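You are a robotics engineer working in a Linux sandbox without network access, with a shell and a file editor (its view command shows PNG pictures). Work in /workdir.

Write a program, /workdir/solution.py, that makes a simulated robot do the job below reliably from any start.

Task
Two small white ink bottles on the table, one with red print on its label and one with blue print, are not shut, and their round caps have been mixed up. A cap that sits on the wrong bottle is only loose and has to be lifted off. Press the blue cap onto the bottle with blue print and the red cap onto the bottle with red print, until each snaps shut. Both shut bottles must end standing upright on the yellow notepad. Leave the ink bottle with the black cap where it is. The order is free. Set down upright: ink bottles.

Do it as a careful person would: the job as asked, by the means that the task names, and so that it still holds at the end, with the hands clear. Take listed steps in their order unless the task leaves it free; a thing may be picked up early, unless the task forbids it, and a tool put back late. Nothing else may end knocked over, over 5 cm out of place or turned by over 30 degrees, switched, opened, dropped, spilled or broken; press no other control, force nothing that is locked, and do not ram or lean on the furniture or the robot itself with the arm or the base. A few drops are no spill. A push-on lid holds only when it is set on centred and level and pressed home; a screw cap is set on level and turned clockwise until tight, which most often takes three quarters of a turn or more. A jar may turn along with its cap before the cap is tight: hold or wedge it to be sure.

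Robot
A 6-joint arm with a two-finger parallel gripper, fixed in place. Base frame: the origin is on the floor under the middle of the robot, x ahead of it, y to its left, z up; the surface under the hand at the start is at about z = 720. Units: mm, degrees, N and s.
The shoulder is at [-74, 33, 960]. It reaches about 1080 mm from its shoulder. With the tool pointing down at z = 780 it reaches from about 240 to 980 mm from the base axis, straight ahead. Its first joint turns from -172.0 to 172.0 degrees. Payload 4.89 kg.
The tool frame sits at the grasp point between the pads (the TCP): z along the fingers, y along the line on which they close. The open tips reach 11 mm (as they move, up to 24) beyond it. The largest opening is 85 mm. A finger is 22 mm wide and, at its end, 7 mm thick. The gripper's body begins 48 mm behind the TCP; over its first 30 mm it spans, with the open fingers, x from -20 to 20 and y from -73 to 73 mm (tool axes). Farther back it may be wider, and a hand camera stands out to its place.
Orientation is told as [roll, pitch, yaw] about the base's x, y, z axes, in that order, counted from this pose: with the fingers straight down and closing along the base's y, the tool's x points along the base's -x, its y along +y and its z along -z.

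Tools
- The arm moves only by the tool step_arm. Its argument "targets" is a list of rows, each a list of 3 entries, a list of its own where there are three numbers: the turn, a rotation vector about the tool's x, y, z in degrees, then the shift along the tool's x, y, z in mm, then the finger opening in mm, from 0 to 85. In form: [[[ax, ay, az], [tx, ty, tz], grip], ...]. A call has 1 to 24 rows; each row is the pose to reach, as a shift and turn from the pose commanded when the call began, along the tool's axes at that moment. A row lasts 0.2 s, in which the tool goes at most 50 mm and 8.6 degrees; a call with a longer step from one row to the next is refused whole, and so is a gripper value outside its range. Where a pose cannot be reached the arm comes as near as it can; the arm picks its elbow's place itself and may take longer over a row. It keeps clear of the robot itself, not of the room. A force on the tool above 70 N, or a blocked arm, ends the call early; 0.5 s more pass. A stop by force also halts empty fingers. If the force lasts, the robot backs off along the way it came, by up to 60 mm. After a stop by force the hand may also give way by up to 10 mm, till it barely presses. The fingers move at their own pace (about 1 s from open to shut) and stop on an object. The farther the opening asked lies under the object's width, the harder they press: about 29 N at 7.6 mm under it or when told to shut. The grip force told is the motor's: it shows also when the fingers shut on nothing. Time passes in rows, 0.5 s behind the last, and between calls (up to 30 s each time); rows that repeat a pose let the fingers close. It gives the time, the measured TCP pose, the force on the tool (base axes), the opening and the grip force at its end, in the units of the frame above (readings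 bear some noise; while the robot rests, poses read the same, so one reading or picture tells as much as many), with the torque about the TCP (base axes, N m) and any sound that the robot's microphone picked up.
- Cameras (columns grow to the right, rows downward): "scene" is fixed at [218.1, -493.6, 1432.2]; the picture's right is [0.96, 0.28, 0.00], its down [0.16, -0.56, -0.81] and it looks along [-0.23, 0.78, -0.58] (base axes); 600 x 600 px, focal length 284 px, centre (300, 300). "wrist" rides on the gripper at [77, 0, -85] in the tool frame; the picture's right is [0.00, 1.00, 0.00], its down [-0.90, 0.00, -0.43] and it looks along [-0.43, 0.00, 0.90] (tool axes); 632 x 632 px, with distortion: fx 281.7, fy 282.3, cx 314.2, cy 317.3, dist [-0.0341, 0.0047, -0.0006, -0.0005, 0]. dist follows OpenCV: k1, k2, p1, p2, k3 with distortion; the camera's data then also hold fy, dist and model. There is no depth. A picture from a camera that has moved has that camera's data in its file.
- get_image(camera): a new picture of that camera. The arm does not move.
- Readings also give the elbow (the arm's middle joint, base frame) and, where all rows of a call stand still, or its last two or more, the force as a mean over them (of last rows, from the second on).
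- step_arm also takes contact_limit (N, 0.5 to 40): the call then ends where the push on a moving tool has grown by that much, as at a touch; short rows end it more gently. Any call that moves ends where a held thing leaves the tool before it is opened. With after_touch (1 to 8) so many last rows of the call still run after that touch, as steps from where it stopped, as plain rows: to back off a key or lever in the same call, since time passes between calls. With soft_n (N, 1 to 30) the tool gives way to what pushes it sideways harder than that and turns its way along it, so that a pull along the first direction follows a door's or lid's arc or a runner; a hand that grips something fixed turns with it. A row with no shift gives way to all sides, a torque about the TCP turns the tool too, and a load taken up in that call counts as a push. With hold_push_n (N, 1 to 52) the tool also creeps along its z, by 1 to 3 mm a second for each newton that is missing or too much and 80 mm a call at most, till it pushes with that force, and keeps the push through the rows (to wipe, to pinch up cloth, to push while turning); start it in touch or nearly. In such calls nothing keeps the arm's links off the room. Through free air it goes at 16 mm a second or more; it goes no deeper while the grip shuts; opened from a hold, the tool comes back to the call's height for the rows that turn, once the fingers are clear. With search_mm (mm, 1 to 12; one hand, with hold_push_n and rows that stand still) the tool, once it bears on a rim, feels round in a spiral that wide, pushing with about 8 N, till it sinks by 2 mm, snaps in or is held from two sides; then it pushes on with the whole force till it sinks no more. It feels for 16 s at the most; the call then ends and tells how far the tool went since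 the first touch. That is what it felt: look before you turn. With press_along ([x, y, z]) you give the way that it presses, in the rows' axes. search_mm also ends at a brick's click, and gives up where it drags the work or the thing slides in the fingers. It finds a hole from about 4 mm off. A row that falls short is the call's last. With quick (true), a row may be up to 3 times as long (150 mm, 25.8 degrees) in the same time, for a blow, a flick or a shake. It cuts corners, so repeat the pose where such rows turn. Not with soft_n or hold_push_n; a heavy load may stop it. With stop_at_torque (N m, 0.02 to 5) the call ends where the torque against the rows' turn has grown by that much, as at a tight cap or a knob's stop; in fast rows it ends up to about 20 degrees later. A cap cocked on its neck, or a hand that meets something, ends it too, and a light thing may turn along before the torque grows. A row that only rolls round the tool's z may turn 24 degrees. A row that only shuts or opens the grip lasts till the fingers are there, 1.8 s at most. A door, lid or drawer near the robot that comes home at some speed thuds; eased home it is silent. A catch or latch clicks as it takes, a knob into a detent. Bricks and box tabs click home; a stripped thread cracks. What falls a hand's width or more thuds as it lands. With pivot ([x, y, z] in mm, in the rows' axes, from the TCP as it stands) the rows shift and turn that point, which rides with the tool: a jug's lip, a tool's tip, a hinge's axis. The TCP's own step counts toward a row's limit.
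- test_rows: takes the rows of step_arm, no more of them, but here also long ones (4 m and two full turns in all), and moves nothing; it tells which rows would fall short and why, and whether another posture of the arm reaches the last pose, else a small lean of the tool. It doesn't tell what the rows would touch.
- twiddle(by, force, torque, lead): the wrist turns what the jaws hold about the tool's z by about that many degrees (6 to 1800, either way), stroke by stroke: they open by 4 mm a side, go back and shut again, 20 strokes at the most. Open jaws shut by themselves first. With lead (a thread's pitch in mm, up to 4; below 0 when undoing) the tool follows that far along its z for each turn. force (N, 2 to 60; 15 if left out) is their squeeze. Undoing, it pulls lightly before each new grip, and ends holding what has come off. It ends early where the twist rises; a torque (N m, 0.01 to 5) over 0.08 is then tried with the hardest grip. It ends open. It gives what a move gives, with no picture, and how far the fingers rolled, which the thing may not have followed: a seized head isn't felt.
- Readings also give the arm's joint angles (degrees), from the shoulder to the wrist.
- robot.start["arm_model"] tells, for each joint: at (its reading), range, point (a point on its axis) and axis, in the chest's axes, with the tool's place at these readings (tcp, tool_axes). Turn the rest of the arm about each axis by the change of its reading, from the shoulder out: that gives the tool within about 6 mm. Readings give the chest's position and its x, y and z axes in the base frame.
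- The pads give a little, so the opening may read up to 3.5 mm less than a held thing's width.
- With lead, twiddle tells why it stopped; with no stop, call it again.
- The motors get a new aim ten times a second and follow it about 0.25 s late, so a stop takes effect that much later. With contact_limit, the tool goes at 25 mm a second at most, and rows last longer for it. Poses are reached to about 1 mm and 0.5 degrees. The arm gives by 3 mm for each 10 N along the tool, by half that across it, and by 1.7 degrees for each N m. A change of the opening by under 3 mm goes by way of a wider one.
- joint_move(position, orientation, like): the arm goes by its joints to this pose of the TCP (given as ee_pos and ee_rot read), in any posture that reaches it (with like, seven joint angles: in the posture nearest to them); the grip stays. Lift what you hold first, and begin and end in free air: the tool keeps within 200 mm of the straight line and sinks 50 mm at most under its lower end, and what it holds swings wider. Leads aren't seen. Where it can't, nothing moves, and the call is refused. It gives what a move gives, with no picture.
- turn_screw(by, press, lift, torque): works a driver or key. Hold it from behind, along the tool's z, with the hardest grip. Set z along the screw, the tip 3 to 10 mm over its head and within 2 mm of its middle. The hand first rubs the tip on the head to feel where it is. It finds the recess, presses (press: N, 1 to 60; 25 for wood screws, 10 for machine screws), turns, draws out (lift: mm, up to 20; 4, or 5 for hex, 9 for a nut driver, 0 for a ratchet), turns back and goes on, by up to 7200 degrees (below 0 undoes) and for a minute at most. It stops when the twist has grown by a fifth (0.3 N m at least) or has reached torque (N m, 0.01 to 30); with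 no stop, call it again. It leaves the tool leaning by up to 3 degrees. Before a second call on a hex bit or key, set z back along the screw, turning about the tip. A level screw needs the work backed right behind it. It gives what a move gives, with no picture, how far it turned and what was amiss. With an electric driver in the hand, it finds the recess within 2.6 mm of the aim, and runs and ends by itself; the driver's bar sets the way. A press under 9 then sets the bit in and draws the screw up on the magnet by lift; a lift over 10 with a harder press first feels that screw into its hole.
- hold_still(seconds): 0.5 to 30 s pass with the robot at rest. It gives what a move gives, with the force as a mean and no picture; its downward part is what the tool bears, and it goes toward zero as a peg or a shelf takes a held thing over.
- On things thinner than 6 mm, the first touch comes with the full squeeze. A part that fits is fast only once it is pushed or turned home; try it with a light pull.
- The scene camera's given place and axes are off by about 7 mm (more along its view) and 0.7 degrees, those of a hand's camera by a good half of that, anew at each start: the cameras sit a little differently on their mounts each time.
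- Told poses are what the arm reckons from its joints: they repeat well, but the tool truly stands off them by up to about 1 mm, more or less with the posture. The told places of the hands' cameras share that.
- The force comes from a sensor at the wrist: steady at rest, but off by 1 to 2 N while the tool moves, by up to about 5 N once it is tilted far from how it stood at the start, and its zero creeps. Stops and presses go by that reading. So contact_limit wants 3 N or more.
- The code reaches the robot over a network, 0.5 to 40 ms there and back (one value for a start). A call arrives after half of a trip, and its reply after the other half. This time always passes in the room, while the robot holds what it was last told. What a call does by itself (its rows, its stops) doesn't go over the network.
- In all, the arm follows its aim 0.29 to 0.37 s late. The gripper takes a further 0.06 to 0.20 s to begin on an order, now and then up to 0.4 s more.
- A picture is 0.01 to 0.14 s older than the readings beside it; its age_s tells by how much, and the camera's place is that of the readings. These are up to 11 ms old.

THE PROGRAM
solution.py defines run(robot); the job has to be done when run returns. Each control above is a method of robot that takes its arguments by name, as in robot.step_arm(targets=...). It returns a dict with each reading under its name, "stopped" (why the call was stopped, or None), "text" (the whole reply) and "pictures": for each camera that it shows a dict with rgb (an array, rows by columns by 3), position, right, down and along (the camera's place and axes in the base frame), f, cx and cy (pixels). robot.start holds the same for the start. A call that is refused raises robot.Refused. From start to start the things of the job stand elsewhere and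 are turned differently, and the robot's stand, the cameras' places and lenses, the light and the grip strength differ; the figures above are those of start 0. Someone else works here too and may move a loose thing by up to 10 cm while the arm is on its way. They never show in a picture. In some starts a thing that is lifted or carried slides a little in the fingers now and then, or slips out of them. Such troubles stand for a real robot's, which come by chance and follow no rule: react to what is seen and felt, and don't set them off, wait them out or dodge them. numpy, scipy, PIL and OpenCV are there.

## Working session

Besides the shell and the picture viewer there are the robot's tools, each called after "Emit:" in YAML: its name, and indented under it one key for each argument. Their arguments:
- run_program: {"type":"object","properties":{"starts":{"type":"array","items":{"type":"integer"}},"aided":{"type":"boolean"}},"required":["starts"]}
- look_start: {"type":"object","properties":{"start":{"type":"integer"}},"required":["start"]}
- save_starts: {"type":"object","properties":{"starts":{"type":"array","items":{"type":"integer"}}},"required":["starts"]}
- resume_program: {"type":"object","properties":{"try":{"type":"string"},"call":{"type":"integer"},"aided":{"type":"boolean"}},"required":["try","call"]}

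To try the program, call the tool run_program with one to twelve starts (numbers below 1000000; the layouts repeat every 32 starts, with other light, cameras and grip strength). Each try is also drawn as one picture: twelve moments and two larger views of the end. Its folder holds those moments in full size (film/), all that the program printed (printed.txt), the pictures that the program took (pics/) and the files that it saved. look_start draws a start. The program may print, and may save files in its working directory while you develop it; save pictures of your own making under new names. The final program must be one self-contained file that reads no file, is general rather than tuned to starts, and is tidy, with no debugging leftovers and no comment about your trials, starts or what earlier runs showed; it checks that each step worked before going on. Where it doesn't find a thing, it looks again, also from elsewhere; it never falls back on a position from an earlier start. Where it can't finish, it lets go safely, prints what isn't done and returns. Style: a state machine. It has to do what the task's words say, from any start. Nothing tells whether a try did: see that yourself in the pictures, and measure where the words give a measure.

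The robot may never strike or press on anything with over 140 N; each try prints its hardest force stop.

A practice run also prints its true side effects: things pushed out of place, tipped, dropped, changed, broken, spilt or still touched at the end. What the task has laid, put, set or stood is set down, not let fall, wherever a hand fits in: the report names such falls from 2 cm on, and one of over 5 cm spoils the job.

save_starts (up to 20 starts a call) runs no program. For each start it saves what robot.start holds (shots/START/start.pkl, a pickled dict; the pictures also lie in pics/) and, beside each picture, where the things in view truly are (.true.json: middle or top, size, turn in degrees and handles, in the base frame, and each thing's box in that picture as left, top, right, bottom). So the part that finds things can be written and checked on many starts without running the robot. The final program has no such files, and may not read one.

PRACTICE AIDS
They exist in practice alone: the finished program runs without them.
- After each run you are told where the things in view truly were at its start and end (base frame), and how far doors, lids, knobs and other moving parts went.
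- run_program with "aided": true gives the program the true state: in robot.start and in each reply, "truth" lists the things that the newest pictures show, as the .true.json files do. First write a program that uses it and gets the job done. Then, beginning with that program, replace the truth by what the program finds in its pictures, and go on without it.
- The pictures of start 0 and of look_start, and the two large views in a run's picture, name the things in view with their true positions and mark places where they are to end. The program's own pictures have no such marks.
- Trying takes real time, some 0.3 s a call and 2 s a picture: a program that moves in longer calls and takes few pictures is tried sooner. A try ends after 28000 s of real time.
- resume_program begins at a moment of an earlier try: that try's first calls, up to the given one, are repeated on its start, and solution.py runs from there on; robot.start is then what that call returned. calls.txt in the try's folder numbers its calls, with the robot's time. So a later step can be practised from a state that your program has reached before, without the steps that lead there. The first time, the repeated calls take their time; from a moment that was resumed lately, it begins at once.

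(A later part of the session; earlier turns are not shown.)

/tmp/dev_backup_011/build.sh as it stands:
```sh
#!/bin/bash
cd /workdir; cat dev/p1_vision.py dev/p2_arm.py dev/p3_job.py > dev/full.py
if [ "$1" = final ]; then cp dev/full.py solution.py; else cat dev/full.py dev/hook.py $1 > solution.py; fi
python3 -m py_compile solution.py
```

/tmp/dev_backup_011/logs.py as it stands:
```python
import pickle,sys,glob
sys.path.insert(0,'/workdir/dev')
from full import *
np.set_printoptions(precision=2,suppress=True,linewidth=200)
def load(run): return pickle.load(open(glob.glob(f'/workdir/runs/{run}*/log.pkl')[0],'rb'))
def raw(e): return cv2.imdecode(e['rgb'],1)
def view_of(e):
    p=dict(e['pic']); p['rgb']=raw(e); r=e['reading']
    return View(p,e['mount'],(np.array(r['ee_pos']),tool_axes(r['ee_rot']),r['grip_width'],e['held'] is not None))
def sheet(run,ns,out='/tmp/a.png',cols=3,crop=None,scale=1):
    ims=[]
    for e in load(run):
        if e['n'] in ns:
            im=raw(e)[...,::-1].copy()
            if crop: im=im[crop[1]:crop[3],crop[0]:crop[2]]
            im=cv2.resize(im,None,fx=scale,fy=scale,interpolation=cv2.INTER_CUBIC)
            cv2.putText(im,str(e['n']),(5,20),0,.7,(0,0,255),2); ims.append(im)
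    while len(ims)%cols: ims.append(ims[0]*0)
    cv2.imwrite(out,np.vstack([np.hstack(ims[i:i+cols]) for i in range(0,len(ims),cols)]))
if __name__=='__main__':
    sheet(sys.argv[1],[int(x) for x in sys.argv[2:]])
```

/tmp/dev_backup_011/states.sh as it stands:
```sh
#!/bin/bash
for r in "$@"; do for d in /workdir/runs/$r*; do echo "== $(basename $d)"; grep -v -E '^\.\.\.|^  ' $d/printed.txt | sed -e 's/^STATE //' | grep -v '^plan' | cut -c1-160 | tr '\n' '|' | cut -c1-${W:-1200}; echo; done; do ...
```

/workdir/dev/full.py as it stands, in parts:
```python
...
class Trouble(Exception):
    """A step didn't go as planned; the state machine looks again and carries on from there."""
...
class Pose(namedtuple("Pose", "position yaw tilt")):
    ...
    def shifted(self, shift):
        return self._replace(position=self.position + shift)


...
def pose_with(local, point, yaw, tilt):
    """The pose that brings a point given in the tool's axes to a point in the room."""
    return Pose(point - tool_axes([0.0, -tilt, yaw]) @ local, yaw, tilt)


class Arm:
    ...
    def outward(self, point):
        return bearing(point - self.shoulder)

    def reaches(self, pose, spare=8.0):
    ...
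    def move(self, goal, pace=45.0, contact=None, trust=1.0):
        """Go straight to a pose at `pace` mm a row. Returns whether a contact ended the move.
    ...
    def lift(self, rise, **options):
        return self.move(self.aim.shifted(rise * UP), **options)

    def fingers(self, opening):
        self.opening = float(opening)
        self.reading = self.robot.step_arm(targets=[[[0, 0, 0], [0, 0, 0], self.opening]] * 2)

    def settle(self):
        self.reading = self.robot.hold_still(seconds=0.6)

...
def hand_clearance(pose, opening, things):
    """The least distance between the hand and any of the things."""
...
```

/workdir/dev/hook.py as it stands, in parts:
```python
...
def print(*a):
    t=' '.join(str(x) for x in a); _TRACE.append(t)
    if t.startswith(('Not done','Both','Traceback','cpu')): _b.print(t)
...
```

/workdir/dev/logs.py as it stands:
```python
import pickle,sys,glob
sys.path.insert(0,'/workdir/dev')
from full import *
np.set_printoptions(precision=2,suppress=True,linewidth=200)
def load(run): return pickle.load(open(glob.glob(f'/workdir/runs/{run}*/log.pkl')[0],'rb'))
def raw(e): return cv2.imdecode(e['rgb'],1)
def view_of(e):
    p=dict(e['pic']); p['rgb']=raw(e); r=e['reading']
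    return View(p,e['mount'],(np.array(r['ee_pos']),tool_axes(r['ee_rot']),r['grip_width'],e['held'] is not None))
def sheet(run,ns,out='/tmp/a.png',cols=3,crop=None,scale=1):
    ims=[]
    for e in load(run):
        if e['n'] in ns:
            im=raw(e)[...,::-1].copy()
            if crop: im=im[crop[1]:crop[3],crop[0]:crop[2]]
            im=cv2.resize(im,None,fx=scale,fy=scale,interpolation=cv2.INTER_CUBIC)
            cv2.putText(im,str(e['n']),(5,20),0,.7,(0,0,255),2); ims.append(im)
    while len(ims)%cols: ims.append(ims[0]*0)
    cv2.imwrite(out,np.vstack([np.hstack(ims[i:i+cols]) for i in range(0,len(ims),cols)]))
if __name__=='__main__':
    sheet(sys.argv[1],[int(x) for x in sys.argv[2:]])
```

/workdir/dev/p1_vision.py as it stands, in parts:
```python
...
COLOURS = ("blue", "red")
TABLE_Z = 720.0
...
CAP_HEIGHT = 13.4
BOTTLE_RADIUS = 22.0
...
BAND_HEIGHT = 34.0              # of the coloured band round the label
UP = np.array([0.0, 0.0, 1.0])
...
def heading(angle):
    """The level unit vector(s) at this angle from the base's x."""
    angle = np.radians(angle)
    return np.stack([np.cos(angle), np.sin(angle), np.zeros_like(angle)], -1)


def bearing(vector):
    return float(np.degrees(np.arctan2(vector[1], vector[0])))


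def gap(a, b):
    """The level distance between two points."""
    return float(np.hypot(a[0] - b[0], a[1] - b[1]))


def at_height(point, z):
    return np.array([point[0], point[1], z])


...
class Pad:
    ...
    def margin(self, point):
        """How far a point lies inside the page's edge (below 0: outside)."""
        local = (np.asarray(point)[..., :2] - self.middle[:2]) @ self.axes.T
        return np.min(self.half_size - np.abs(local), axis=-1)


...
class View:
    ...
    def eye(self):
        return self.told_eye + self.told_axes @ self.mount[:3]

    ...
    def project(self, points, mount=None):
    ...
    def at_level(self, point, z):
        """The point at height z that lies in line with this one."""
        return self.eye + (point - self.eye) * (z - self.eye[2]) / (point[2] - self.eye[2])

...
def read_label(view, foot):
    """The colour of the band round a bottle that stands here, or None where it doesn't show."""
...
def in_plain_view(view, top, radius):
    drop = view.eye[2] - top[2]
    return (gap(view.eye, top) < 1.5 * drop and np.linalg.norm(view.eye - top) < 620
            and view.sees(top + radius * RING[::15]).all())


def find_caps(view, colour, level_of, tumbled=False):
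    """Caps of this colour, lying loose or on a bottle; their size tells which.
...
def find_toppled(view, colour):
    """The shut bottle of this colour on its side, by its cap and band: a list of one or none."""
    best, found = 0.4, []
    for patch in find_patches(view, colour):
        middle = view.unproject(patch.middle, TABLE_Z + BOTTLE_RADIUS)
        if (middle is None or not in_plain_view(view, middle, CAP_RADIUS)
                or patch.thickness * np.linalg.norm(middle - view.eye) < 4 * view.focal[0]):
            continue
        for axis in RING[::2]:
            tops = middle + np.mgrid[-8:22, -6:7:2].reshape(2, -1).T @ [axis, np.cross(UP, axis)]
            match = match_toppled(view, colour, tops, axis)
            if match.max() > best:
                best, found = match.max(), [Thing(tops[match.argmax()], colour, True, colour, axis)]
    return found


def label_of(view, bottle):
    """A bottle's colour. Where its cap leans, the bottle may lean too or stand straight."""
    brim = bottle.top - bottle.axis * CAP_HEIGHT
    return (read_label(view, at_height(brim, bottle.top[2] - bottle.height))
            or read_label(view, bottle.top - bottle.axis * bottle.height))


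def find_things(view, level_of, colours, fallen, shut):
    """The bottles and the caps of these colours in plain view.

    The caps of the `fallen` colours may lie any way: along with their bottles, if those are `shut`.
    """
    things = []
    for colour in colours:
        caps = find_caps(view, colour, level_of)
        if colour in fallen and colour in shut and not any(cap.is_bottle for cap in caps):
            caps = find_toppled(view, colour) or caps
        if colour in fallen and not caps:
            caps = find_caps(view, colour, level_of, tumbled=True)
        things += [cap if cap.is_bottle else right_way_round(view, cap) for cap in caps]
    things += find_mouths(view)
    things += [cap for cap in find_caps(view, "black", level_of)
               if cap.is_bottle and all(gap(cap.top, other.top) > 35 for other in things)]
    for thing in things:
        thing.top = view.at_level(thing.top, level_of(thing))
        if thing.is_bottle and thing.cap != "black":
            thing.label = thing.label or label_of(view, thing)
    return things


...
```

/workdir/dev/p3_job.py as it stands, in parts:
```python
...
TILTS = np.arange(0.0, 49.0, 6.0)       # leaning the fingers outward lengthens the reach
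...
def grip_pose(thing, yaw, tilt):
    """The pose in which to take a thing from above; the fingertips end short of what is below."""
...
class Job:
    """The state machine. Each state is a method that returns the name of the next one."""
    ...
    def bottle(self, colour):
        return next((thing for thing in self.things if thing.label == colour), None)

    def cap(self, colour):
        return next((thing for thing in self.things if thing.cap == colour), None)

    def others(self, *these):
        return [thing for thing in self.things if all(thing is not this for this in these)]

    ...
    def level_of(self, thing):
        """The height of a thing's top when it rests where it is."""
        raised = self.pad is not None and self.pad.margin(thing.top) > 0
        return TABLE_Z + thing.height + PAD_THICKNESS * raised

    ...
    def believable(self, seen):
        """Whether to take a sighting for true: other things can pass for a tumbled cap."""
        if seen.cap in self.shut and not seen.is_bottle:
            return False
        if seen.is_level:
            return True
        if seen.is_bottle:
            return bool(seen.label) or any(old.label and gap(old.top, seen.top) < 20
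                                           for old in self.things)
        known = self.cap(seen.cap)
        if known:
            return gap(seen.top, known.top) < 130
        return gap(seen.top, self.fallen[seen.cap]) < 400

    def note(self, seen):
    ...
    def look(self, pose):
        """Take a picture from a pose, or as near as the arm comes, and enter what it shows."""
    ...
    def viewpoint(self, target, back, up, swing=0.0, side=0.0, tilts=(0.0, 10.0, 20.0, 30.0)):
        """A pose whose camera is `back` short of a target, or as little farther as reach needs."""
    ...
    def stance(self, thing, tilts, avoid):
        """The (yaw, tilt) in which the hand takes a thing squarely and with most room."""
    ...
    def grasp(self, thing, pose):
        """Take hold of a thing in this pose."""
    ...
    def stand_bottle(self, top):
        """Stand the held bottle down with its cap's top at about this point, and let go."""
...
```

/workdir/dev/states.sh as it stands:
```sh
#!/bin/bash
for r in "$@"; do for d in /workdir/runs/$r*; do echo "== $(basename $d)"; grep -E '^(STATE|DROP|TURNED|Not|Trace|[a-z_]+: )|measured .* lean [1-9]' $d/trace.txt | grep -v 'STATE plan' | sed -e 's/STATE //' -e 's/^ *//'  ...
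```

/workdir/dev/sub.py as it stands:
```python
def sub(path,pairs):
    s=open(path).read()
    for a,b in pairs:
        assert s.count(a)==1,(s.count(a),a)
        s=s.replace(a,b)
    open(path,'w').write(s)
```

```bash
cd /workdir && W=2500 dev/states.sh 026; for r in 22 9 12 30; do grep -A7 'DROP' runs/026_start$r/trace.txt | grep -E 'DROP|TRUE' | sed -e "s/\['mean force: \([^']*\)'\]/m\1/" | cut -c1-200; done; grep -B14 '^take_bottle: ' runs/026_start9/trace.txt | cut -c1-220
```

```text
== 026_start12
survey|calibrate|take_cap blue|set_cap blue|press_cap blue|take_cap red|set_cap red|press_cap red|take_bottle blue|DROP topple [467.65 491.82 779.06] 42.01520386996349 51.999983936438255|carry_bottle: test drop|recover blue|survey blue|take_bottle blue|measured blue [481.41 525.24 780.4 ] lean 15 to 167|carry_bottle blue|take_bottle red|DROP topple [542.77 362.11 781.27] 73.43495505058371 -51.90002700276602|carry_bottle: test drop|recover red|survey red|take_bottle red|carry_bottle red|verify red|

== 026_start22
survey|calibrate|take_cap blue|set_cap blue|press_cap blue|push_cap blue|take_cap red|set_cap red|press_cap red|take_bottle blue|DROP topple [160.16 717.08 780.64] 73.18099744621625 52.099988660123785|carry_bottle: test drop|recover blue|survey blue|take_bottle blue|measured blue [174.66 718.53 782.47] lean 15 to -55|carry_bottle blue|take_bottle red|DROP topple [161.08 700.68 783.17] 15.415286937329455 -52.00001400196768|carry_bottle: test drop|recover red|survey red|take_bottle red|carry_bottle red|verify red|

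== 026_start30
survey|calibrate|take_cap blue|set_cap blue|press_cap blue|take_cap red|set_cap red|press_cap red|take_bottle blue|DROP topple [219.11 732.5  782.23] 105.22951244168468 52.09998983013963|carry_bottle: test drop|recover blue|survey blue|take_bottle blue|measured blue [214.69 730.85 782.18] lean 18 to -64|carry_bottle blue|take_bottle red|DROP topple [281.71 621.31 781.6 ] 158.86210104080428 52.299975303365244|carry_bottle: test drop|recover red|survey red|take_bottle red|carry_bottle red|verify red|

== 026_start9
survey|calibrate|take_cap blue|set_cap blue|press_cap blue|take_cap red|set_cap red|press_cap red|take_bottle blue|DROP topple [131.65 813.06 779.7 ] 159.74254079579617 -22.400054986076825|carry_bottle: test drop|recover blue|survey blue|take_bottle blue|take_bottle: found no place to look from|recover blue|survey blue|take_bottle blue|carry_bottle blue|take_bottle red|DROP topple [306.43 779.04 781.61] 157.3611345603644 -40.000026366392184|carry_bottle: test drop|recover red|survey red|take_bottle red|carry_bottle red|verify red|

DROP topple [160.16 717.08 780.64] 73.18099744621625 52.099988660123785
  #148 200.3 p[160.4, 717.5, 809.9] r[0.2, 0.1, 81.9] f[-0.2, 0.4, -0.5] g31.2/22 m[-0.45, 0.79, -0.46] TRUE cap in hand [ 1.65  1.11 17.91] tilt 0
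  #149 202.8 p[157.9, 708.9, 832.4] r[-0.2, -52.2, 73.5] f[-0.8, 1.0, -0.5] g31.2/21 m[-0.66, 0.91, 0.2] TRUE cap in hand [ 2.15  0.53 17.46] tilt 52
  #150 204.8 p[157.4, 709.2, 810.4] r[-0.2, -52.2, 73.5] f[-1.1, 0.5, -0.5] g31.2/22 m[-0.89, 0.89, -0.84] TRUE cap in hand [ 2.41  0.92 17.12] tilt 52
  #151 206.3 p[157.4, 709.2, 810.4] r[-0.2, -52.2, 73.5] f[-0.5, 0.9, -0.1] g49.7/0 m[-0.75, 0.8, -0.41] TRUE cap in hand [ 18.88 -11.1   31.82] tilt 12
  #153 208.9 p[157.2, 709.2, 860.0] r[-0.2, -52.2, 73.5] f[-0.5, 1.5, -0.5] g49.7/0 m[-0.49, 1.63, -0.62] TRUE cap in hand [ 58.04 -11.19  62.27] tilt 12
  #154 210.7 p[157.2, 709.2, 860.0] r[-0.2, -52.2, 73.5] f[-0.7, 1.8, -0.6] g0.0/18 m[-0.57, 1.68, -0.53] TRUE cap in hand [ 58.04 -11.19  62.27] tilt 12
DROP topple [161.08 700.68 783.17] 15.415286937329455 -52.00001400196768
  #209 283.8 p[160.8, 701.2, 812.1] r[-0.1, -0.2, 81.9] f[-0.7, 0.5, -0.2] g31.6/22 m[-0.81, 0.79, -0.31] TRUE cap in hand [ 2.35  0.51 17.09] tilt 0
  #210 287.1 p[170.2, 702.8, 830.6] r[0.1, 52.2, 15.4] f[-1.2, -0.6, 0.2] g31.6/22 m[-1.51, -0.42, 0.73] TRUE cap in hand [ 2.01  0.34 18.26] tilt 52
  #211 289.7 p[169.3, 702.8, 795.4] r[0.1, 52.2, 15.5] f[-0.5, -0.4, 1.0] g31.6/22 m[-0.96, -0.59, 0.83] TRUE cap in hand [ 2.23  0.4  18.21] tilt 52
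  #212 291.1 p[169.4, 702.8, 795.4] r[0.1, 52.2, 15.5] f[-1.0, -0.6, 1.4] g50.1/0 m[-0.9, -0.48, 1.13] TRUE cap in hand [24.23  0.74 69.42] tilt 0
  #214 293.7 p[169.1, 702.8, 845.6] r[0.1, 52.1, 15.5] f[-1.3, -0.8, 1.0] g49.7/0 m[-1.5, -0.88, 1.58] TRUE cap in hand [-15.44   0.6   99.99] tilt 0
  #215 295.6 p[169.1, 702.8, 845.6] r[0.1, 52.2, 15.5] f[-1.6, -0.9, 0.9] g0.0/18 m[-1.45, -0.57, 1.13] TRUE cap in hand [-15.61   0.6   99.96] tilt 0
DROP topple [131.65 813.06 779.7 ] 159.74254079579617 -22.400054986076825
  #134 177.8 p[130.3, 807.5, 811.0] r[0.1, -29.6, 85.0] f[0.1, -2.7, -1.3] g31.6/30 m[0.56, -2.48, -1.17] TRUE cap in hand [ 5.14  0.74 20.08] tilt 0
  #135 181.2 p[124.4, 814.4, 838.3] r[-0.2, 22.6, 159.6] f[0.6, 0.1, -0.9] g31.6/31 m[0.94, -0.11, -0.95] TRUE cap in hand [ 4.81  0.15 20.74] tilt 52
  #136 183.8 p[126.0, 815.0, 802.4] r[-0.2, 22.6, 159.5] f[0.4, -0.3, -0.8] g31.6/31 m[0.58, -0.03, -0.78] TRUE cap in hand [ 4.5  -0.04 19.64] tilt 52
  #137 185.3 p[126.0, 815.1, 802.5] r[-0.2, 22.6, 159.5] f[0.3, -0.1, -0.8] g50.7/0 m[0.42, -0.07, -0.85] TRUE cap in hand [46.44  0.22 52.37] tilt 0
  #139 187.8 p[126.1, 815.0, 852.6] r[-0.2, 22.6, 159.5] f[0.6, -0.4, -1.4] g50.7/0 m[0.53, -0.48, -0.9] TRUE cap in hand [27.07  0.32 98.57] tilt 0
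  #140 189.6 p[126.1, 814.9, 852.5] r[-0.2, 22.6, 159.5] f[0.3, 0.1, -1.2] g0.0/20 m[0.5, -0.17, -1.18] TRUE cap in hand [27.08  0.23 98.47] tilt 0
DROP topple [306.43 779.04 781.61] 157.3611345603644 -40.000026366392184
  #210 283.1 p[305.8, 777.2, 813.0] r[-0.1, -12.0, 72.1] f[0.7, -1.5, -1.6] g31.6/30 m[0.71, -1.11, -1.48] TRUE cap in hand [ 3.35  0.09 19.73] tilt 0
  #211 286.8 p[297.9, 781.9, 834.3] r[0.2, 39.7, 157.4] f[-0.4, 0.8, -1.3] g31.6/31 m[0.11, 0.79, -1.06] TRUE cap in hand [ 1.92  0.34 20.18] tilt 52
  #212 289.4 p[298.4, 781.3, 798.1] r[0.2, 39.7, 157.4] f[0.8, 1.4, -1.0] g31.6/31 m[0.78, 1.58, -0.93] TRUE cap in hand [ 2.15 -0.01 18.81] tilt 52
  #213 290.8 p[298.4, 781.2, 798.2] r[0.2, 39.7, 157.9] f[0.6, 1.5, -0.3] g50.0/0 m[0.59, 1.49, -0.35] TRUE cap in hand [33.05  0.71 61.49] tilt 0
  #215 293.4 p[298.1, 781.4, 848.7] r[0.2, 39.7, 157.8] f[0.8, 0.9, -1.1] g50.0/0 m[0.58, 1.12, -0.58] TRUE cap in hand [  1.06   0.53 100.57] tilt 0
  #216 295.0 p[298.1, 781.4, 848.7] r[0.2, 39.7, 157.9] f[0.7, 0.8, -1.2] g0.0/25 m[0.64, 0.92, -1.02] TRUE cap in hand [  1.06   0.65 100.57] tilt 0
DROP topple [467.65 491.82 779.06] 42.01520386996349 51.999983936438255
  #125 172.9 p[467.2, 492.4, 808.9] r[0.1, 0.1, 50.5] f[-0.8, -0.2, -1.0] g31.5/34 m[-0.41, -0.25, -0.99] TRUE cap in hand [-1.   -0.27 16.9 ] tilt 0
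  #126 175.3 p[461.0, 486.4, 831.4] r[-0.3, -52.2, 42.1] f[1.4, 1.1, -1.3] g31.5/34 m[0.91, 0.79, -0.37] TRUE cap in hand [ 0.14 -0.24 16.79] tilt 52
  #127 177.4 p[461.5, 487.0, 811.1] r[-0.3, -52.1, 42.1] f[1.0, 1.1, 0.2] g31.5/33 m[0.97, 1.19, 0.19] TRUE cap in hand [-0.52 -0.27 17.11] tilt 52
  #128 178.9 p[461.5, 487.0, 811.1] r[-0.3, -52.1, 42.1] f[0.9, 1.1, 0.3] g50.8/0 m[1.02, 1.08, 0.53] TRUE cap in hand [ 2.63 14.81 55.32] tilt 11
  #130 181.5 p[461.4, 487.0, 860.7] r[-0.3, -52.1, 42.1] f[1.4, 1.2, -0.7] g50.8/0 m[0.92, 0.97, -0.82] TRUE cap in hand [41.72 14.91 85.85] tilt 11
  #131 183.4 p[461.4, 487.0, 860.7] r[-0.3, -52.1, 42.1] f[1.2, 1.2, -0.3] g0.0/25 m[1.25, 1.23, -0.82] TRUE cap in hand [41.72 14.91 85.85] tilt 11
DROP topple [542.77 362.11 781.27] 73.43495505058371 -51.90002700276602
  #186 257.9 p[542.5, 362.7, 810.7] r[-0.1, -0.3, 36.9] f[0.7, -0.2, -0.8] g32.0/34 m[0.24, -0.42, -0.9] TRUE cap in hand [-0.49 -0.03 16.7 ] tilt 0
  #187 260.6 p[544.7, 371.4, 831.3] r[-0.3, 51.9, 73.1] f[0.4, -1.1, -0.8] g32.0/34 m[0.12, -1.41, -0.31] TRUE cap in hand [-0.91  0.03 17.16] tilt 52
  #188 263.3 p[544.1, 369.5, 796.6] r[-0.3, 51.9, 73.0] f[0.3, -0.9, -0.4] g32.0/34 m[0.16, -0.98, -0.38] TRUE cap in hand [-0.23  0.35 16.89] tilt 52
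  #189 264.8 p[544.1, 369.5, 796.6] r[-0.3, 51.9, 73.0] f[0.4, -0.8, -0.2] g50.0/0 m[0.17, -0.89, -0.09] TRUE cap in hand [25.23  2.44 72.03] tilt 0
  #191 267.4 p[544.6, 369.7, 846.3] r[-0.3, 51.9, 73.0] f[0.1, -0.6, -0.4] g50.0/0 m[-0.16, -0.71, -0.21] TRUE cap in hand [-13.67   3.02 102.96] tilt 0
  #192 269.3 p[544.6, 369.7, 846.3] r[-0.3, 51.9, 73.0] f[-0.5, -0.6, -0.8] g0.0/27 m[-0.15, -0.55, -0.47] TRUE cap in hand [-13.67   3.02 102.96] tilt 0
DROP topple [219.11 732.5  782.23] 105.22951244168468 52.09998983013963
  #125 169.4 p[219.0, 732.6, 812.5] r[0.0, -0.2, 77.6] f[0.9, -0.4, 0.4] g32.3/28 m[0.46, -0.24, 0.2] TRUE cap in hand [-0.33  0.09 17.5 ] tilt 0
  #126 172.1 p[221.0, 723.7, 832.0] r[0.3, -51.9, 105.1] f[0.8, 0.0, 0.0] g32.3/28 m[0.08, 0.06, 0.46] TRUE cap in hand [-0.51  0.04 18.47] tilt 52
  #127 174.1 p[221.0, 724.0, 810.4] r[0.3, -51.9, 105.1] f[0.5, -0.2, 0.6] g32.3/28 m[0.28, -0.38, 0.74] TRUE cap in hand [-0.8   0.12 17.87] tilt 52
  #128 175.6 p[221.0, 724.0, 810.4] r[0.3, -51.9, 105.1] f[0.6, -0.5, 0.9] g50.6/0 m[0.43, -0.51, 1.08] TRUE cap in hand [20.42  5.22 29.73] tilt 13
  #130 178.2 p[220.5, 723.1, 860.7] r[0.3, -51.9, 105.1] f[0.0, -0.3, 0.0] g50.6/0 m[0.12, -0.19, 0.03] TRUE cap in hand [59.55  4.34 61.35] tilt 13
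  #131 179.9 p[220.6, 723.1, 860.7] r[0.3, -51.9, 105.1] f[-0.1, -0.2, -0.4] g0.0/21 m[-0.27, -0.1, 0.03] TRUE cap in hand [59.53  4.44 61.37] tilt 13
DROP topple [281.71 621.31 781.6 ] 158.86210104080428 52.299975303365244
  #186 254.4 p[281.3, 620.8, 810.5] r[-0.2, -0.1, 70.0] f[0.4, -0.6, 0.1] g32.0/28 m[0.29, -0.25, 0.12] TRUE cap in hand [-1.    0.75 16.5 ] tilt 0
  #187 258.1 p[289.2, 617.5, 830.8] r[-0.1, -52.4, 159.1] f[0.0, -0.6, -2.3] g32.0/27 m[-0.97, -1.27, -2.13] TRUE cap in hand [-0.96 -0.4  17.3 ] tilt 52
  #188 260.2 p[290.1, 617.5, 810.1] r[-0.1, -52.3, 159.1] f[-0.1, -0.9, -1.4] g32.0/27 m[-0.09, -0.95, -1.48] TRUE cap in hand [-0.69 -0.43 17.41] tilt 52
  #189 261.6 p[290.1, 617.5, 810.1] r[-0.1, -52.3, 159.1] f[0.0, -0.9, -1.0] g49.9/0 m[-0.18, -0.91, -1.22] TRUE cap in hand [ 4.73  3.66 56.18] tilt 0
  #191 264.2 p[289.7, 617.4, 859.7] r[-0.1, -52.3, 159.1] f[0.0, -1.2, -1.7] g49.9/0 m[-0.08, -1.39, -1.52] TRUE cap in hand [44.18  3.48 86.24] tilt 0
  #192 266.1 p[289.8, 617.4, 859.7] r[-0.1, -52.3, 159.1] f[0.3, -1.3, -1.8] g0.0/20 m[0.0, -1.11, -1.65] TRUE cap in hand [44.12  3.51 86.32] tilt 0
     saw [('blue', 'B', 'blue', [187.4, 793.7, 778.5]), ('red', 'B', 'red', [266.5, 701.1, 778.5]), ('black', 'B', None, [475.9, 710.4, 778.5])]
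     pad (array([366.08, 966.53, 728.  ]), array([146.86, 187.04]), 35.21759033203125)
STATE plan blue
STATE take_bottle blue
  #149 203.3 p[353.6, 927.5, 1022.8] r[0.3, -30.1, 72.4] f[0.4, -1.7, -0.6] g85.3/0 ['mean force: [0.16, -1.16, -0.52]']
  #151 picture
     saw [('blue', 'B', 'blue', [141.1, 1230.4, 742.0], 90)]
     pad (array([366.52, 968.25, 728.  ]), array([146.  , 188.48]), 35.21759033203125)
  #152 207.9 p[126.1, 1000.2, 887.0] r[-0.1, -29.8, 86.1] f[0.7, -3.2, -0.6] g85.3/0 ['mean force: [0.42, -2.58, -0.39]']
  #154 picture
     saw []
  #155 210.9 p[125.4, 994.1, 966.9] r[-0.1, -29.8, 86.0] f[-0.5, -2.6, -1.3] g85.3/0 ['mean force: [-0.2, -3.13, -1.27]']
  #157 picture
     saw []
take_bottle: found no place to look from
```

```bash
cd /workdir/dev && cat > /tmp/e4.py <<'E'
import sys; sys.path.insert(0,'/workdir/dev')
from sub import sub
sub('/workdir/dev/p1_vision.py',[("best, found = 0.4, []","best, found = 0.45, []")])
sub('/workdir/dev/p3_job.py',[
('''        """Whether to take a sighting for true: other things can pass for a tumbled cap."""''',
 '''        """Whether to take a sighting for true: other things can pass for one that has fallen."""'''),
('''        if seen.is_bottle:
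            return bool(seen.label) or any(old.label and gap(old.top, seen.top) < 20
                                           for old in self.things)
        known = self.cap(seen.cap)
        if known:
            return gap(seen.top, known.top) < 130
        return gap(seen.top, self.fallen[seen.cap]) < 400
''','''        if seen.is_bottle and not seen.has_toppled:
            return bool(seen.label) or any(old.label and gap(old.top, seen.top) < 20
                                           for old in self.things)
        known = self.cap(seen.cap)
        if known:
            return gap(seen.top, known.top) < 130
        return gap(seen.top, self.fallen[seen.cap]) < 400 and gap(seen.top, self.arm.shoulder) < 1080
'''),
])
E
python3 /tmp/e4.py; sed -i 's/        return gap(seen.top, self.fallen\[seen.cap\]) < 400 and gap(seen.top, self.arm.shoulder) < 1080/        return (gap(seen.top, self.fallen[seen.cap]) < 400\n                and gap(seen.top, self.arm.shoulder) < 1080)/' p3_job.py
cat > x_topple.py <<'E'

_orig_carry=Job.carry_bottle
_dropped=set()
def _carry(self):
    if self.colour in _dropped: return _orig_carry(self)
    _dropped.add(self.colour); c=self.colour
    rng=np.random.default_rng(int(abs(self.robot.start['pictures']['wrist']['rgb'][::7,::7].astype(int).sum()))+len(_dropped))
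    a,goal=self.held.origin,self.spot
    self.stand_bottle(a); b=self.bottle(c)
    yaw,tilt=self.stance(b,(36.,),self.others(b)); self.arm.opening=52.
    self.grasp(b,grip_pose(b,yaw,tilt)); self.arm.lift(80,pace=10)
    for k in range(3000):
        p=a+(goal-a)*rng.uniform(0,1)+rng.normal(0,10+k/15,3); yaw=self.arm.outward(p)+rng.uniform(-130,130)
        pose=pose_with(self.held.top,at_height(p,TABLE_Z+8+24),yaw,-52.)
        if self.arm.reaches(pose) and self.arm.reaches(pose.shifted(90*UP)) and all(gap(p-29*heading(yaw),t.top)>75 for t in self.things) and hand_clearance(pose,60,self.things)>5 and gap(p,self.arm.shoulder)>560: break
    else: print('DROP none'); raise Trouble('none')
    print('DROP topple',p,yaw)
    self.arm.move(pose.shifted(90*UP),pace=20); self.arm.move(pose,pace=8)
    if self.pad.margin(p)<-60: self.arm.lift(-7,pace=3)
    self.arm.fingers(50); self.arm.settle(); self.arm.lift(80); self.held=None
    if rng.uniform()<0.7:
        self.arm.opening=85.; v=self.look(self.viewpoint(p,0,200)).view
        T=self.robot.last.get('truth') or self.robot.start['truth']
        f=find_toppled(v,c)
        if f:
            t=f[0]; t.top=v.at_level(t.top,self.level_of(t))
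            self.grasp(t,grip_pose(t,*self.stance(t,TILTS,self.things))); self.arm.lift(80,pace=10)
            for k in range(3000):
                p=a+(goal-a)*rng.uniform(0.4,1)+rng.normal(0,10,3); yaw=self.arm.outward(p)+rng.uniform(-150,150)
                pose=pose_with(self.held.top,at_height(p,TABLE_Z+8+22+6.7+1),yaw,self.arm.aim.tilt)
                if self.arm.reaches(pose) and self.arm.reaches(pose.shifted(80*UP)) and all(gap(p,t.top)>70 for t in self.things) and hand_clearance(pose,70,self.things)>3: break
            else: pose=self.arm.aim.shifted(-79*UP)
            print('DROP moved',pose.position,yaw)
            self.arm.move(pose.shifted(80*UP),pace=20); self.arm.move(pose,pace=8)
            self.arm.fingers(75); self.arm.settle(); self.arm.lift(80); self.held=None
    self.fallen[c]=at_height(p+rng.normal(0,20,3),TABLE_Z)
    raise Trouble('test drop')
Job.carry_bottle=_carry
E
./build.sh dev/x_topple.py && awk 'length>100{print FILENAME": "FNR}' p?_*.py; cat > /tmp/t22.py <<'E'
import sys,time; sys.path.insert(0,'/workdir/dev')
from logs import *
import full
mt=full.match_toppled
def sc(v,c):
    b=[0]
    def f(*a): r=mt(*a); b.append(r.max()); return r
    full.match_toppled=f; r=full.find_toppled(v,c); return round(float(max(b)),2),r and r[0].top.round()
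for run,ns in (('025_start22',(251,260,269,278,293,353,371,410)),('026_start9',(151,)),('022_start73',(218,))):
  for e in load(run):
    if e['n'] in ns: print(run,e['n'],sc(view_of(e),'blue'),sc(view_of(e),'red'))
for e in load('025_start29'):
    if e['n'] in (72,75,81,87,90): print(e['n'],[(t.cap,t.label,t.is_bottle,round(t.lean)) for t in find_things(view_of(e),lambda t:TABLE_Z+t.height,['blue'],{'blue':1},set())])
for e in load('025_start17'):
    if 110<e['n']<190: print(e['n'],[(t.cap,t.is_bottle,t.top.round().tolist(),round(t.lean)) for t in find_things(view_of(e),lambda t:TABLE_Z+t.height,['red'],{'red':1},set()) if t.cap=='red'])
E
python3 /tmp/t22.py
```

```text
025_start22 251 (0.65, array([ 54., 797., 742.])) (0.3, [])
025_start22 260 (0.91, array([ 57., 793., 742.])) (0.18, [])
025_start22 269 (0.72, array([ 51., 797., 742.])) (0.0, [])
025_start22 278 (0.91, array([ 65., 799., 742.])) (0.17, [])
025_start22 293 (0.9, array([ 63., 798., 742.])) (0.17, [])
025_start22 353 (0.89, array([ 64., 800., 742.])) (0.16, [])
025_start22 371 (0.63, array([ 60., 800., 742.])) (0.3, [])
025_start22 410 (0.87, array([ 67., 803., 742.])) (0.2, [])
026_start9 151 (0.41, []) (0.2, [])
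022_start73 218 (0.42, []) (0.31, [])
72 [('blue', None, True, 0), (None, None, True, 0), ('black', None, True, 0)]
75 [('blue', None, True, 31), (None, 'red', True, 0)]
81 [('blue', None, True, 0), (None, None, True, 0), ('black', None, True, 0)]
87 [('blue', None, True, 0), (None, None, True, 0), ('black', None, True, 0)]
90 [('blue', None, True, 34), ('black', None, True, 0)]
114 [('red', False, [196.0, 848.0, 737.0], 14)]
117 [('red', False, [196.0, 847.0, 738.0], 18)]
120 []
123 [('red', False, [196.0, 847.0, 737.0], 16)]
126 [('red', False, [196.0, 847.0, 738.0], 18)]
129 [('red', False, [196.0, 847.0, 737.0], 17)]
132 []
135 []
138 [('red', False, [197.0, 840.0, 740.0], 35)]
141 [('red', False, [196.0, 848.0, 737.0], 15)]
144 []
147 []
150 []
153 []
156 []
159 []
162 []
165 []
168 [('red', False, [196.0, 850.0, 733.0], 0)]
171 [('red', False, [196.0, 847.0, 737.0], 16)]
174 [('red', False, [196.0, 847.0, 737.0], 15)]
177 [('red', False, [196.0, 847.0, 738.0], 17)]
180 [('red', False, [196.0, 847.0, 737.0], 15)]
183 [('red', False, [195.0, 847.0, 737.0], 15)]
186 [('red', False, [194.0, 848.0, 735.0], 8)]
189 [('red', False, [196.0, 847.0, 737.0], 13)]
```

```bash
cd /workdir/dev && cat > /tmp/t29.py <<'E'
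import sys; sys.path.insert(0,'/workdir/dev')
from logs import *
ims=[]
for e in load('025_start29'):
    if e['n'] in (72,75,90):
        v=view_of(e); t=[t for t in find_things(v,lambda t:TABLE_Z+t.height,['blue'],{'blue':1},set()) if t.cap=='blue'][0]
        brim=t.top-t.axis*CAP_HEIGHT; print(e['n'],t.top,brim,v.eye,[read_label(v,np.array([326,705+d,720.])) for d in range(-6,8,2)])
        foot=at_height(brim,720)
        toward = heading(bearing(v.eye - foot) + np.linspace(-60, 60, 25))
        points = foot + BOTTLE_RADIUS * toward[:, None] + (BAND_HEIGHT + np.array([-8,8]))[:, None] * UP
        im=cv2.resize(raw(e)[...,::-1],None,fx=5,fy=5,interpolation=cv2.INTER_CUBIC)
        for p in v.project(points).reshape(-1,2): cv2.circle(im,tuple(((p+.5)*5).astype(int).tolist()),1,(0,0,255))
        x,y=(v.project(foot+35*UP)*5).astype(int); ims.append(im[y-270:y+270,x-270:x+270])
cv2.imwrite('/tmp/a.png',np.hstack(ims))
E
python3 /tmp/t29.py
```

```text
72 [326.65 709.96 778.5 ] [326.65 709.96 765.1 ] [ 278.77  607.07 1083.95] [None, None, None, None, None, None, None]
75 [327.65 715.4  778.5 ] [327.41 708.58 766.97] [279.12 587.74 924.14] [None, 'blue', 'blue', 'blue', 'blue', None, None]
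90 [324.12 716.14 778.5 ] [324.12 708.57 767.44] [382.34 577.82 916.73] ['blue', 'blue', 'blue', 'blue', 'blue', None, None]
```

View /tmp/a.png

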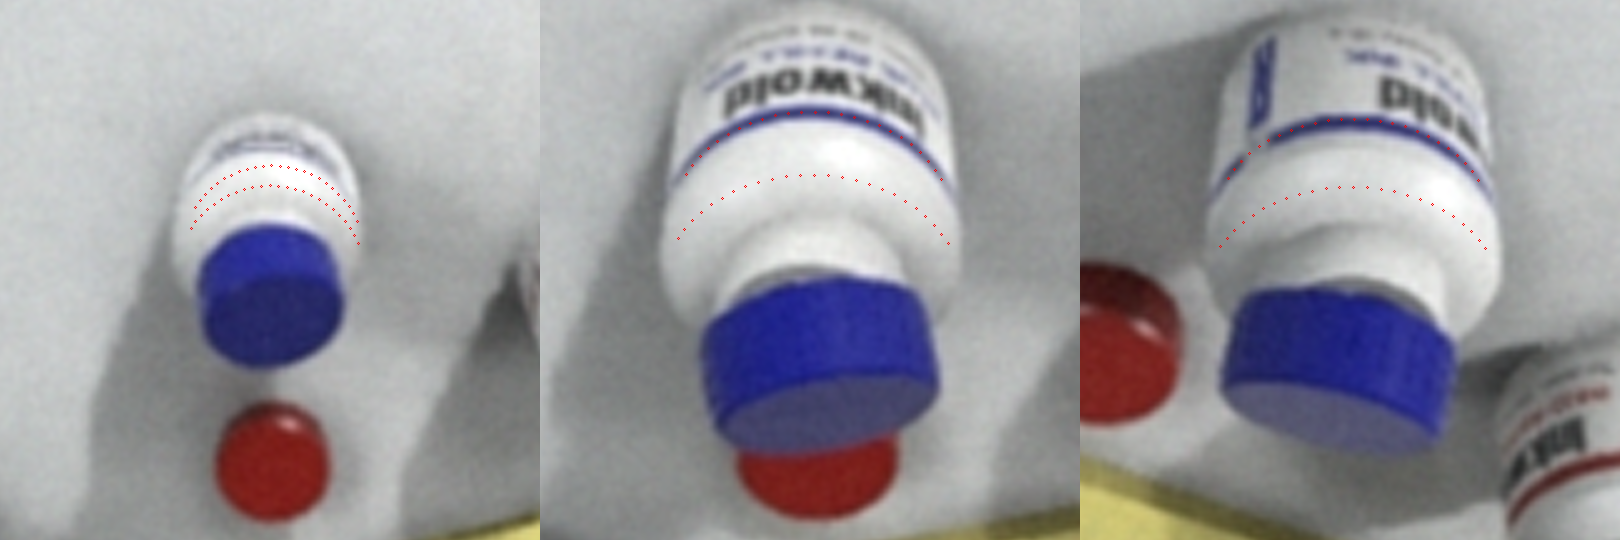

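```bash
cd /workdir/dev && cat > /tmp/e5.py <<'E'
import sys; sys.path.insert(0,'/workdir/dev')
from sub import sub
sub('/workdir/dev/p1_vision.py',[
('''    """A bottle's colour. Where its cap leans, the bottle may lean too or stand straight."""
    brim = bottle.top - bottle.axis * CAP_HEIGHT
    return (read_label(view, at_height(brim, bottle.top[2] - bottle.height))
            or read_label(view, bottle.top - bottle.axis * bottle.height))
''','''    """A bottle's colour. A leaning cap sits cocked and higher on it, or else the bottle leans."""
    foot = bottle.top - bottle.axis * bottle.height
    if bottle.is_level:
        return read_label(view, foot)
    brim = bottle.top - bottle.axis * CAP_HEIGHT
    return (read_label(view, at_height(brim, bottle.top[2] - bottle.height - 5))
            or read_label(view, (brim + foot) / 2 - UP * (bottle.height - CAP_HEIGHT) / 2))
''')])
E
python3 /tmp/e5.py; ./build.sh dev/x_topple.py; cat > /tmp/t29.py <<'E'
import sys; sys.path.insert(0,'/workdir/dev')
from logs import *
for run in ('025_start29','025_start40','026_start22','026_start12','026_start30','022_start73'):
  for e in load(run):
    if e['held'] or not e.get('truth'): continue
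    tl=[t for t in e['truth'] if t['name']=='refill pot cap' and 5<t['tilt']<40 and t['centre'][2]>760]
    if not tl: continue
    v=view_of(e); c=np.array(tl[0]['centre'])
    if v.eye[2]<880 or not in_plain_view(v,c,16): continue
    print(run,e['n'],'slant %.0f'%np.degrees(np.arctan2(gap(v.eye,c),v.eye[2]-c[2])),tl[0]['tilt'],[(t.cap,t.label,round(t.lean)) for t in find_things(v,lambda t:TABLE_Z+t.height,COLOURS,{'blue':1,'red':1},set()) if gap(t.top,c)<25])
E
python3 /tmp/t29.py
```

```text
025_start29 69 slant 39 29 [('blue', 'blue', 33)]
025_start29 72 slant 20 29 [('blue', None, 0)]
025_start29 75 slant 42 29 [('blue', 'blue', 31)]
025_start29 78 slant 42 29 [('blue', 'blue', 29)]
025_start29 81 slant 7 29 [('blue', None, 0)]
025_start29 87 slant 18 29 [('blue', None, 0)]
025_start29 90 slant 46 29 [('blue', 'blue', 34)]
025_start29 93 slant 45 29 [('blue', 'blue', 27)]
025_start29 96 slant 24 29 [('blue', None, 28)]
025_start29 99 slant 46 29 [('blue', 'blue', 27)]
025_start29 105 slant 46 29 [('blue', 'blue', 27)]
025_start29 108 slant 48 29 [('blue', 'blue', 33)]
025_start29 111 slant 45 29 [('blue', 'blue', 69)]
025_start29 114 slant 49 29 [('blue', 'blue', 66)]
025_start29 132 slant 46 29 [('blue', 'blue', 34)]
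025_start29 135 slant 32 29 [('blue', None, 77)]
025_start29 138 slant 7 29 [('blue', None, 0)]
025_start29 141 slant 42 29 [('blue', 'blue', 31)]
025_start29 144 slant 42 29 [('blue', 'blue', 29)]
025_start29 150 slant 19 29 [('blue', None, 0)]
025_start29 153 slant 46 29 [('blue', 'blue', 34)]
025_start29 156 slant 45 29 [('blue', 'blue', 25)]
025_start29 159 slant 24 29 [('blue', None, 27)]
025_start29 162 slant 46 29 [('blue', 'blue', 27)]
025_start29 168 slant 46 29 [('blue', 'blue', 28)]
025_start29 174 slant 38 29 [('blue', 'blue', 28)]
025_start29 189 slant 54 29 [('blue', 'blue', 33)]
025_start29 192 slant 54 29 [('blue', 'blue', 33)]
025_start29 198 slant 43 29 [('blue', 'blue', 27)]
025_start29 201 slant 7 29 [('blue', None, 0)]
025_start29 204 slant 42 29 [('blue', 'blue', 31)]
025_start29 207 slant 42 29 [('blue', 'blue', 29)]
025_start29 213 slant 18 29 [('blue', None, 0)]
025_start29 216 slant 46 29 [('blue', 'blue', 35)]
025_start29 219 slant 45 29 [('blue', 'blue', 26)]
025_start29 222 slant 24 29 [('blue', None, 28)]
025_start29 225 slant 46 29 [('blue', 'blue', 27)]
025_start29 231 slant 46 29 [('blue', 'blue', 27)]
025_start29 234 slant 49 29 []
025_start29 237 slant 37 29 [('blue', 'blue', 30)]
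025_start29 252 slant 55 29 [('blue', None, 0)]
025_start29 255 slant 55 29 [('blue', 'blue', 32)]
025_start29 258 slant 55 29 [('blue', None, 0)]
025_start29 261 slant 51 29 [('blue', 'blue', 28)]
025_start29 264 slant 40 29 [('blue', 'blue', 30)]
025_start29 267 slant 40 29 [('blue', 'blue', 29)]
025_start29 270 slant 7 29 [('blue', None, 0)]
025_start29 276 slant 18 29 [('blue', None, 0)]
025_start29 279 slant 46 29 [('blue', 'blue', 34)]
025_start29 282 slant 45 29 [('blue', 'blue', 27)]
025_start29 285 slant 24 29 [('blue', None, 28)]
025_start29 288 slant 46 29 [('blue', 'blue', 27)]
025_start29 294 slant 46 29 [('blue', 'blue', 27)]
025_start29 297 slant 52 29 []
025_start29 300 slant 41 29 [('blue', 'blue', 33)]
025_start29 312 slant 50 29 [('blue', 'blue', 32)]
025_start29 315 slant 55 29 [('blue', 'blue', 33)]
025_start29 318 slant 55 29 [('blue', 'blue', 33)]
025_start40 111 slant 34 30 [('red', None, 0)]
025_start40 114 slant 12 30 [('red', None, 0)]
025_start40 117 slant 41 30 [('red', None, 0)]
025_start40 120 slant 41 30 [('red', 'red', 0)]
025_start40 123 slant 36 30 [('red', None, 0)]
025_start40 126 slant 25 30 [('red', None, 0)]
025_start40 129 slant 24 30 [('red', None, 27)]
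025_start40 132 slant 36 30 [('red', None, 0)]
025_start40 135 slant 35 30 [('red', None, 0)]
025_start40 138 slant 25 30 [('red', None, 0)]
025_start40 141 slant 24 30 [('red', None, 27)]
025_start40 145 slant 38 30 [('red', 'red', 32)]
026_start22 159 slant 36 12 [('blue', None, 0)]
026_start22 162 slant 18 12 [('blue', None, 0)]
026_start22 165 slant 14 12 [('blue', None, 0)]
026_start22 168 slant 34 12 [('blue', None, 0)]
026_start22 171 slant 23 12 [('blue', None, 0)]
026_start22 174 slant 22 12 [('blue', None, 11)]
026_start22 178 slant 34 12 [('blue', None, 24)]
026_start12 136 slant 39 11 [('blue', 'blue', 0)]
026_start12 139 slant 36 11 [('blue', 'blue', 0)]
026_start12 142 slant 16 11 [('blue', None, 0)]
026_start12 145 slant 36 11 [('blue', 'blue', 0)]
026_start12 148 slant 25 11 [('blue', None, 0)]
026_start12 151 slant 24 11 [('blue', None, 0)]
026_start30 139 slant 29 13 [('blue', None, 0)]
026_start30 142 slant 11 13 [('blue', None, 0)]
026_start30 145 slant 36 13 [('blue', None, 0)]
026_start30 148 slant 25 13 [('blue', None, 0)]
026_start30 151 slant 24 13 [('blue', None, 12)]
```

```bash
cd /workdir/dev && cat > /tmp/e6.py <<'E'
import sys; sys.path.insert(0,'/workdir/dev')
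from sub import sub
sub('/workdir/dev/p1_vision.py',[
('''def label_of(view, bottle):
    """A bottle's colour. A leaning cap sits cocked and higher on it, or else the bottle leans."""
    foot = bottle.top - bottle.axis * bottle.height
    if bottle.is_level:
        return read_label(view, foot)
    brim = bottle.top - bottle.axis * CAP_HEIGHT
    return (read_label(view, at_height(brim, bottle.top[2] - bottle.height - 5))
            or read_label(view, (brim + foot) / 2 - UP * (bottle.height - CAP_HEIGHT) / 2))
''','''def label_of(view, bottle, may_lean):
    """A bottle's colour. Under a cap that may lean, the band is sought higher and lower too."""
    foot = at_height(bottle.top - bottle.axis * CAP_HEIGHT, bottle.top[2] - bottle.height)
    rises = (0, -6, 6, -12, 12) if may_lean else (0,)
    return next(filter(None, (read_label(view, foot + rise * UP) for rise in rises)), None)
'''),
('label_of(view, thing)\n','label_of(view, thing, thing.cap in fallen)\n')])
sub('/workdir/dev/p3_job.py',[
('''        if seen.is_bottle and not seen.has_toppled:
''','''        if seen.is_bottle and seen.cap not in self.shut:
''')])
E
python3 /tmp/e6.py; ./build.sh dev/x_topple.py; python3 /tmp/t29.py | awk '{print}' | grep -v 'start29 [1-3][0-9][0-9]'
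cat > /tmp/tl.py <<'E'
import sys,glob,os; sys.path.insert(0,'/workdir/dev')
from logs import *
from collections import Counter
from multiprocessing import Pool
def one(run):
  C=Counter(); known=[]
  for e in load(run):
    if e['held'] or not e['mount'].any(): continue
    v=view_of(e)
    if v.eye[2]<860: continue
    for c in COLOURS:
      for t in find_caps(v,c,lambda t:TABLE_Z+t.height):
        if not t.is_bottle: continue
        pots=[p for p in e['truth'] if p['name']=='ink refill pot' and gap(p['centre'],t.top)<25]
        if not pots: continue
        t.top=v.at_level(t.top,pots[0]['centre'][2]+30.5)
        a,b=label_of(v,t,False),label_of(v,t,True); known.append((tuple(np.round(pots[0]['centre'][:2])),c,a,b))
  for pos,c,a,b in known:
    tr=Counter(x[2] for x in known if x[0]==pos and x[2]).most_common(1)
    if tr: C[(c==tr[0][0], a and a==tr[0][0], b and b==tr[0][0])]+=1
  return C
runs=[os.path.basename(p) for p in sorted(glob.glob('/workdir/runs/02[256]*'))]
print(sum(Pool(2).map(one,runs,1),Counter()))
E
python3 /tmp/tl.py
```

```text
025_start29 69 slant 39 29 [('blue', 'blue', 33)]
025_start29 72 slant 20 29 [('blue', None, 0)]
025_start29 75 slant 42 29 [('blue', 'blue', 31)]
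025_start29 78 slant 42 29 [('blue', 'blue', 29)]
025_start29 81 slant 7 29 [('blue', None, 0)]
025_start29 87 slant 18 29 [('blue', None, 0)]
025_start29 90 slant 46 29 [('blue', 'blue', 34)]
025_start29 93 slant 45 29 [('blue', 'blue', 27)]
025_start29 96 slant 24 29 [('blue', None, 28)]
025_start29 99 slant 46 29 [('blue', 'blue', 27)]
025_start40 111 slant 34 30 [('red', None, 0)]
025_start40 114 slant 12 30 [('red', None, 0)]
025_start40 117 slant 41 30 [('red', 'red', 0)]
025_start40 120 slant 41 30 [('red', 'red', 0)]
025_start40 123 slant 36 30 [('red', None, 0)]
025_start40 126 slant 25 30 [('red', 'red', 0)]
025_start40 129 slant 24 30 [('red', None, 27)]
025_start40 132 slant 36 30 [('red', None, 0)]
025_start40 135 slant 35 30 [('red', None, 0)]
025_start40 138 slant 25 30 [('red', 'red', 0)]
025_start40 141 slant 24 30 [('red', None, 27)]
025_start40 145 slant 38 30 [('red', 'red', 32)]
026_start22 159 slant 36 12 [('blue', None, 0)]
026_start22 162 slant 18 12 [('blue', None, 0)]
026_start22 165 slant 14 12 [('blue', None, 0)]
026_start22 168 slant 34 12 [('blue', None, 0)]
026_start22 171 slant 23 12 [('blue', None, 0)]
026_start22 174 slant 22 12 [('blue', None, 11)]
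026_start22 178 slant 34 12 [('blue', None, 24)]
026_start12 136 slant 39 11 [('blue', 'blue', 0)]
026_start12 139 slant 36 11 [('blue', 'blue', 0)]
026_start12 142 slant 16 11 [('blue', None, 0)]
026_start12 145 slant 36 11 [('blue', 'blue', 0)]
026_start12 148 slant 25 11 [('blue', 'blue', 0)]
026_start12 151 slant 24 11 [('blue', None, 0)]
026_start30 139 slant 29 13 [('blue', None, 0)]
026_start30 142 slant 11 13 [('blue', None, 0)]
026_start30 145 slant 36 13 [('blue', None, 0)]
026_start30 148 slant 25 13 [('blue', None, 0)]
026_start30 151 slant 24 13 [('blue', None, 12)]
Counter({(True, True, True): 288, (True, None, None): 143, (False, True, True): 95, (False, None, None): 20, (True, None, True): 4})
```

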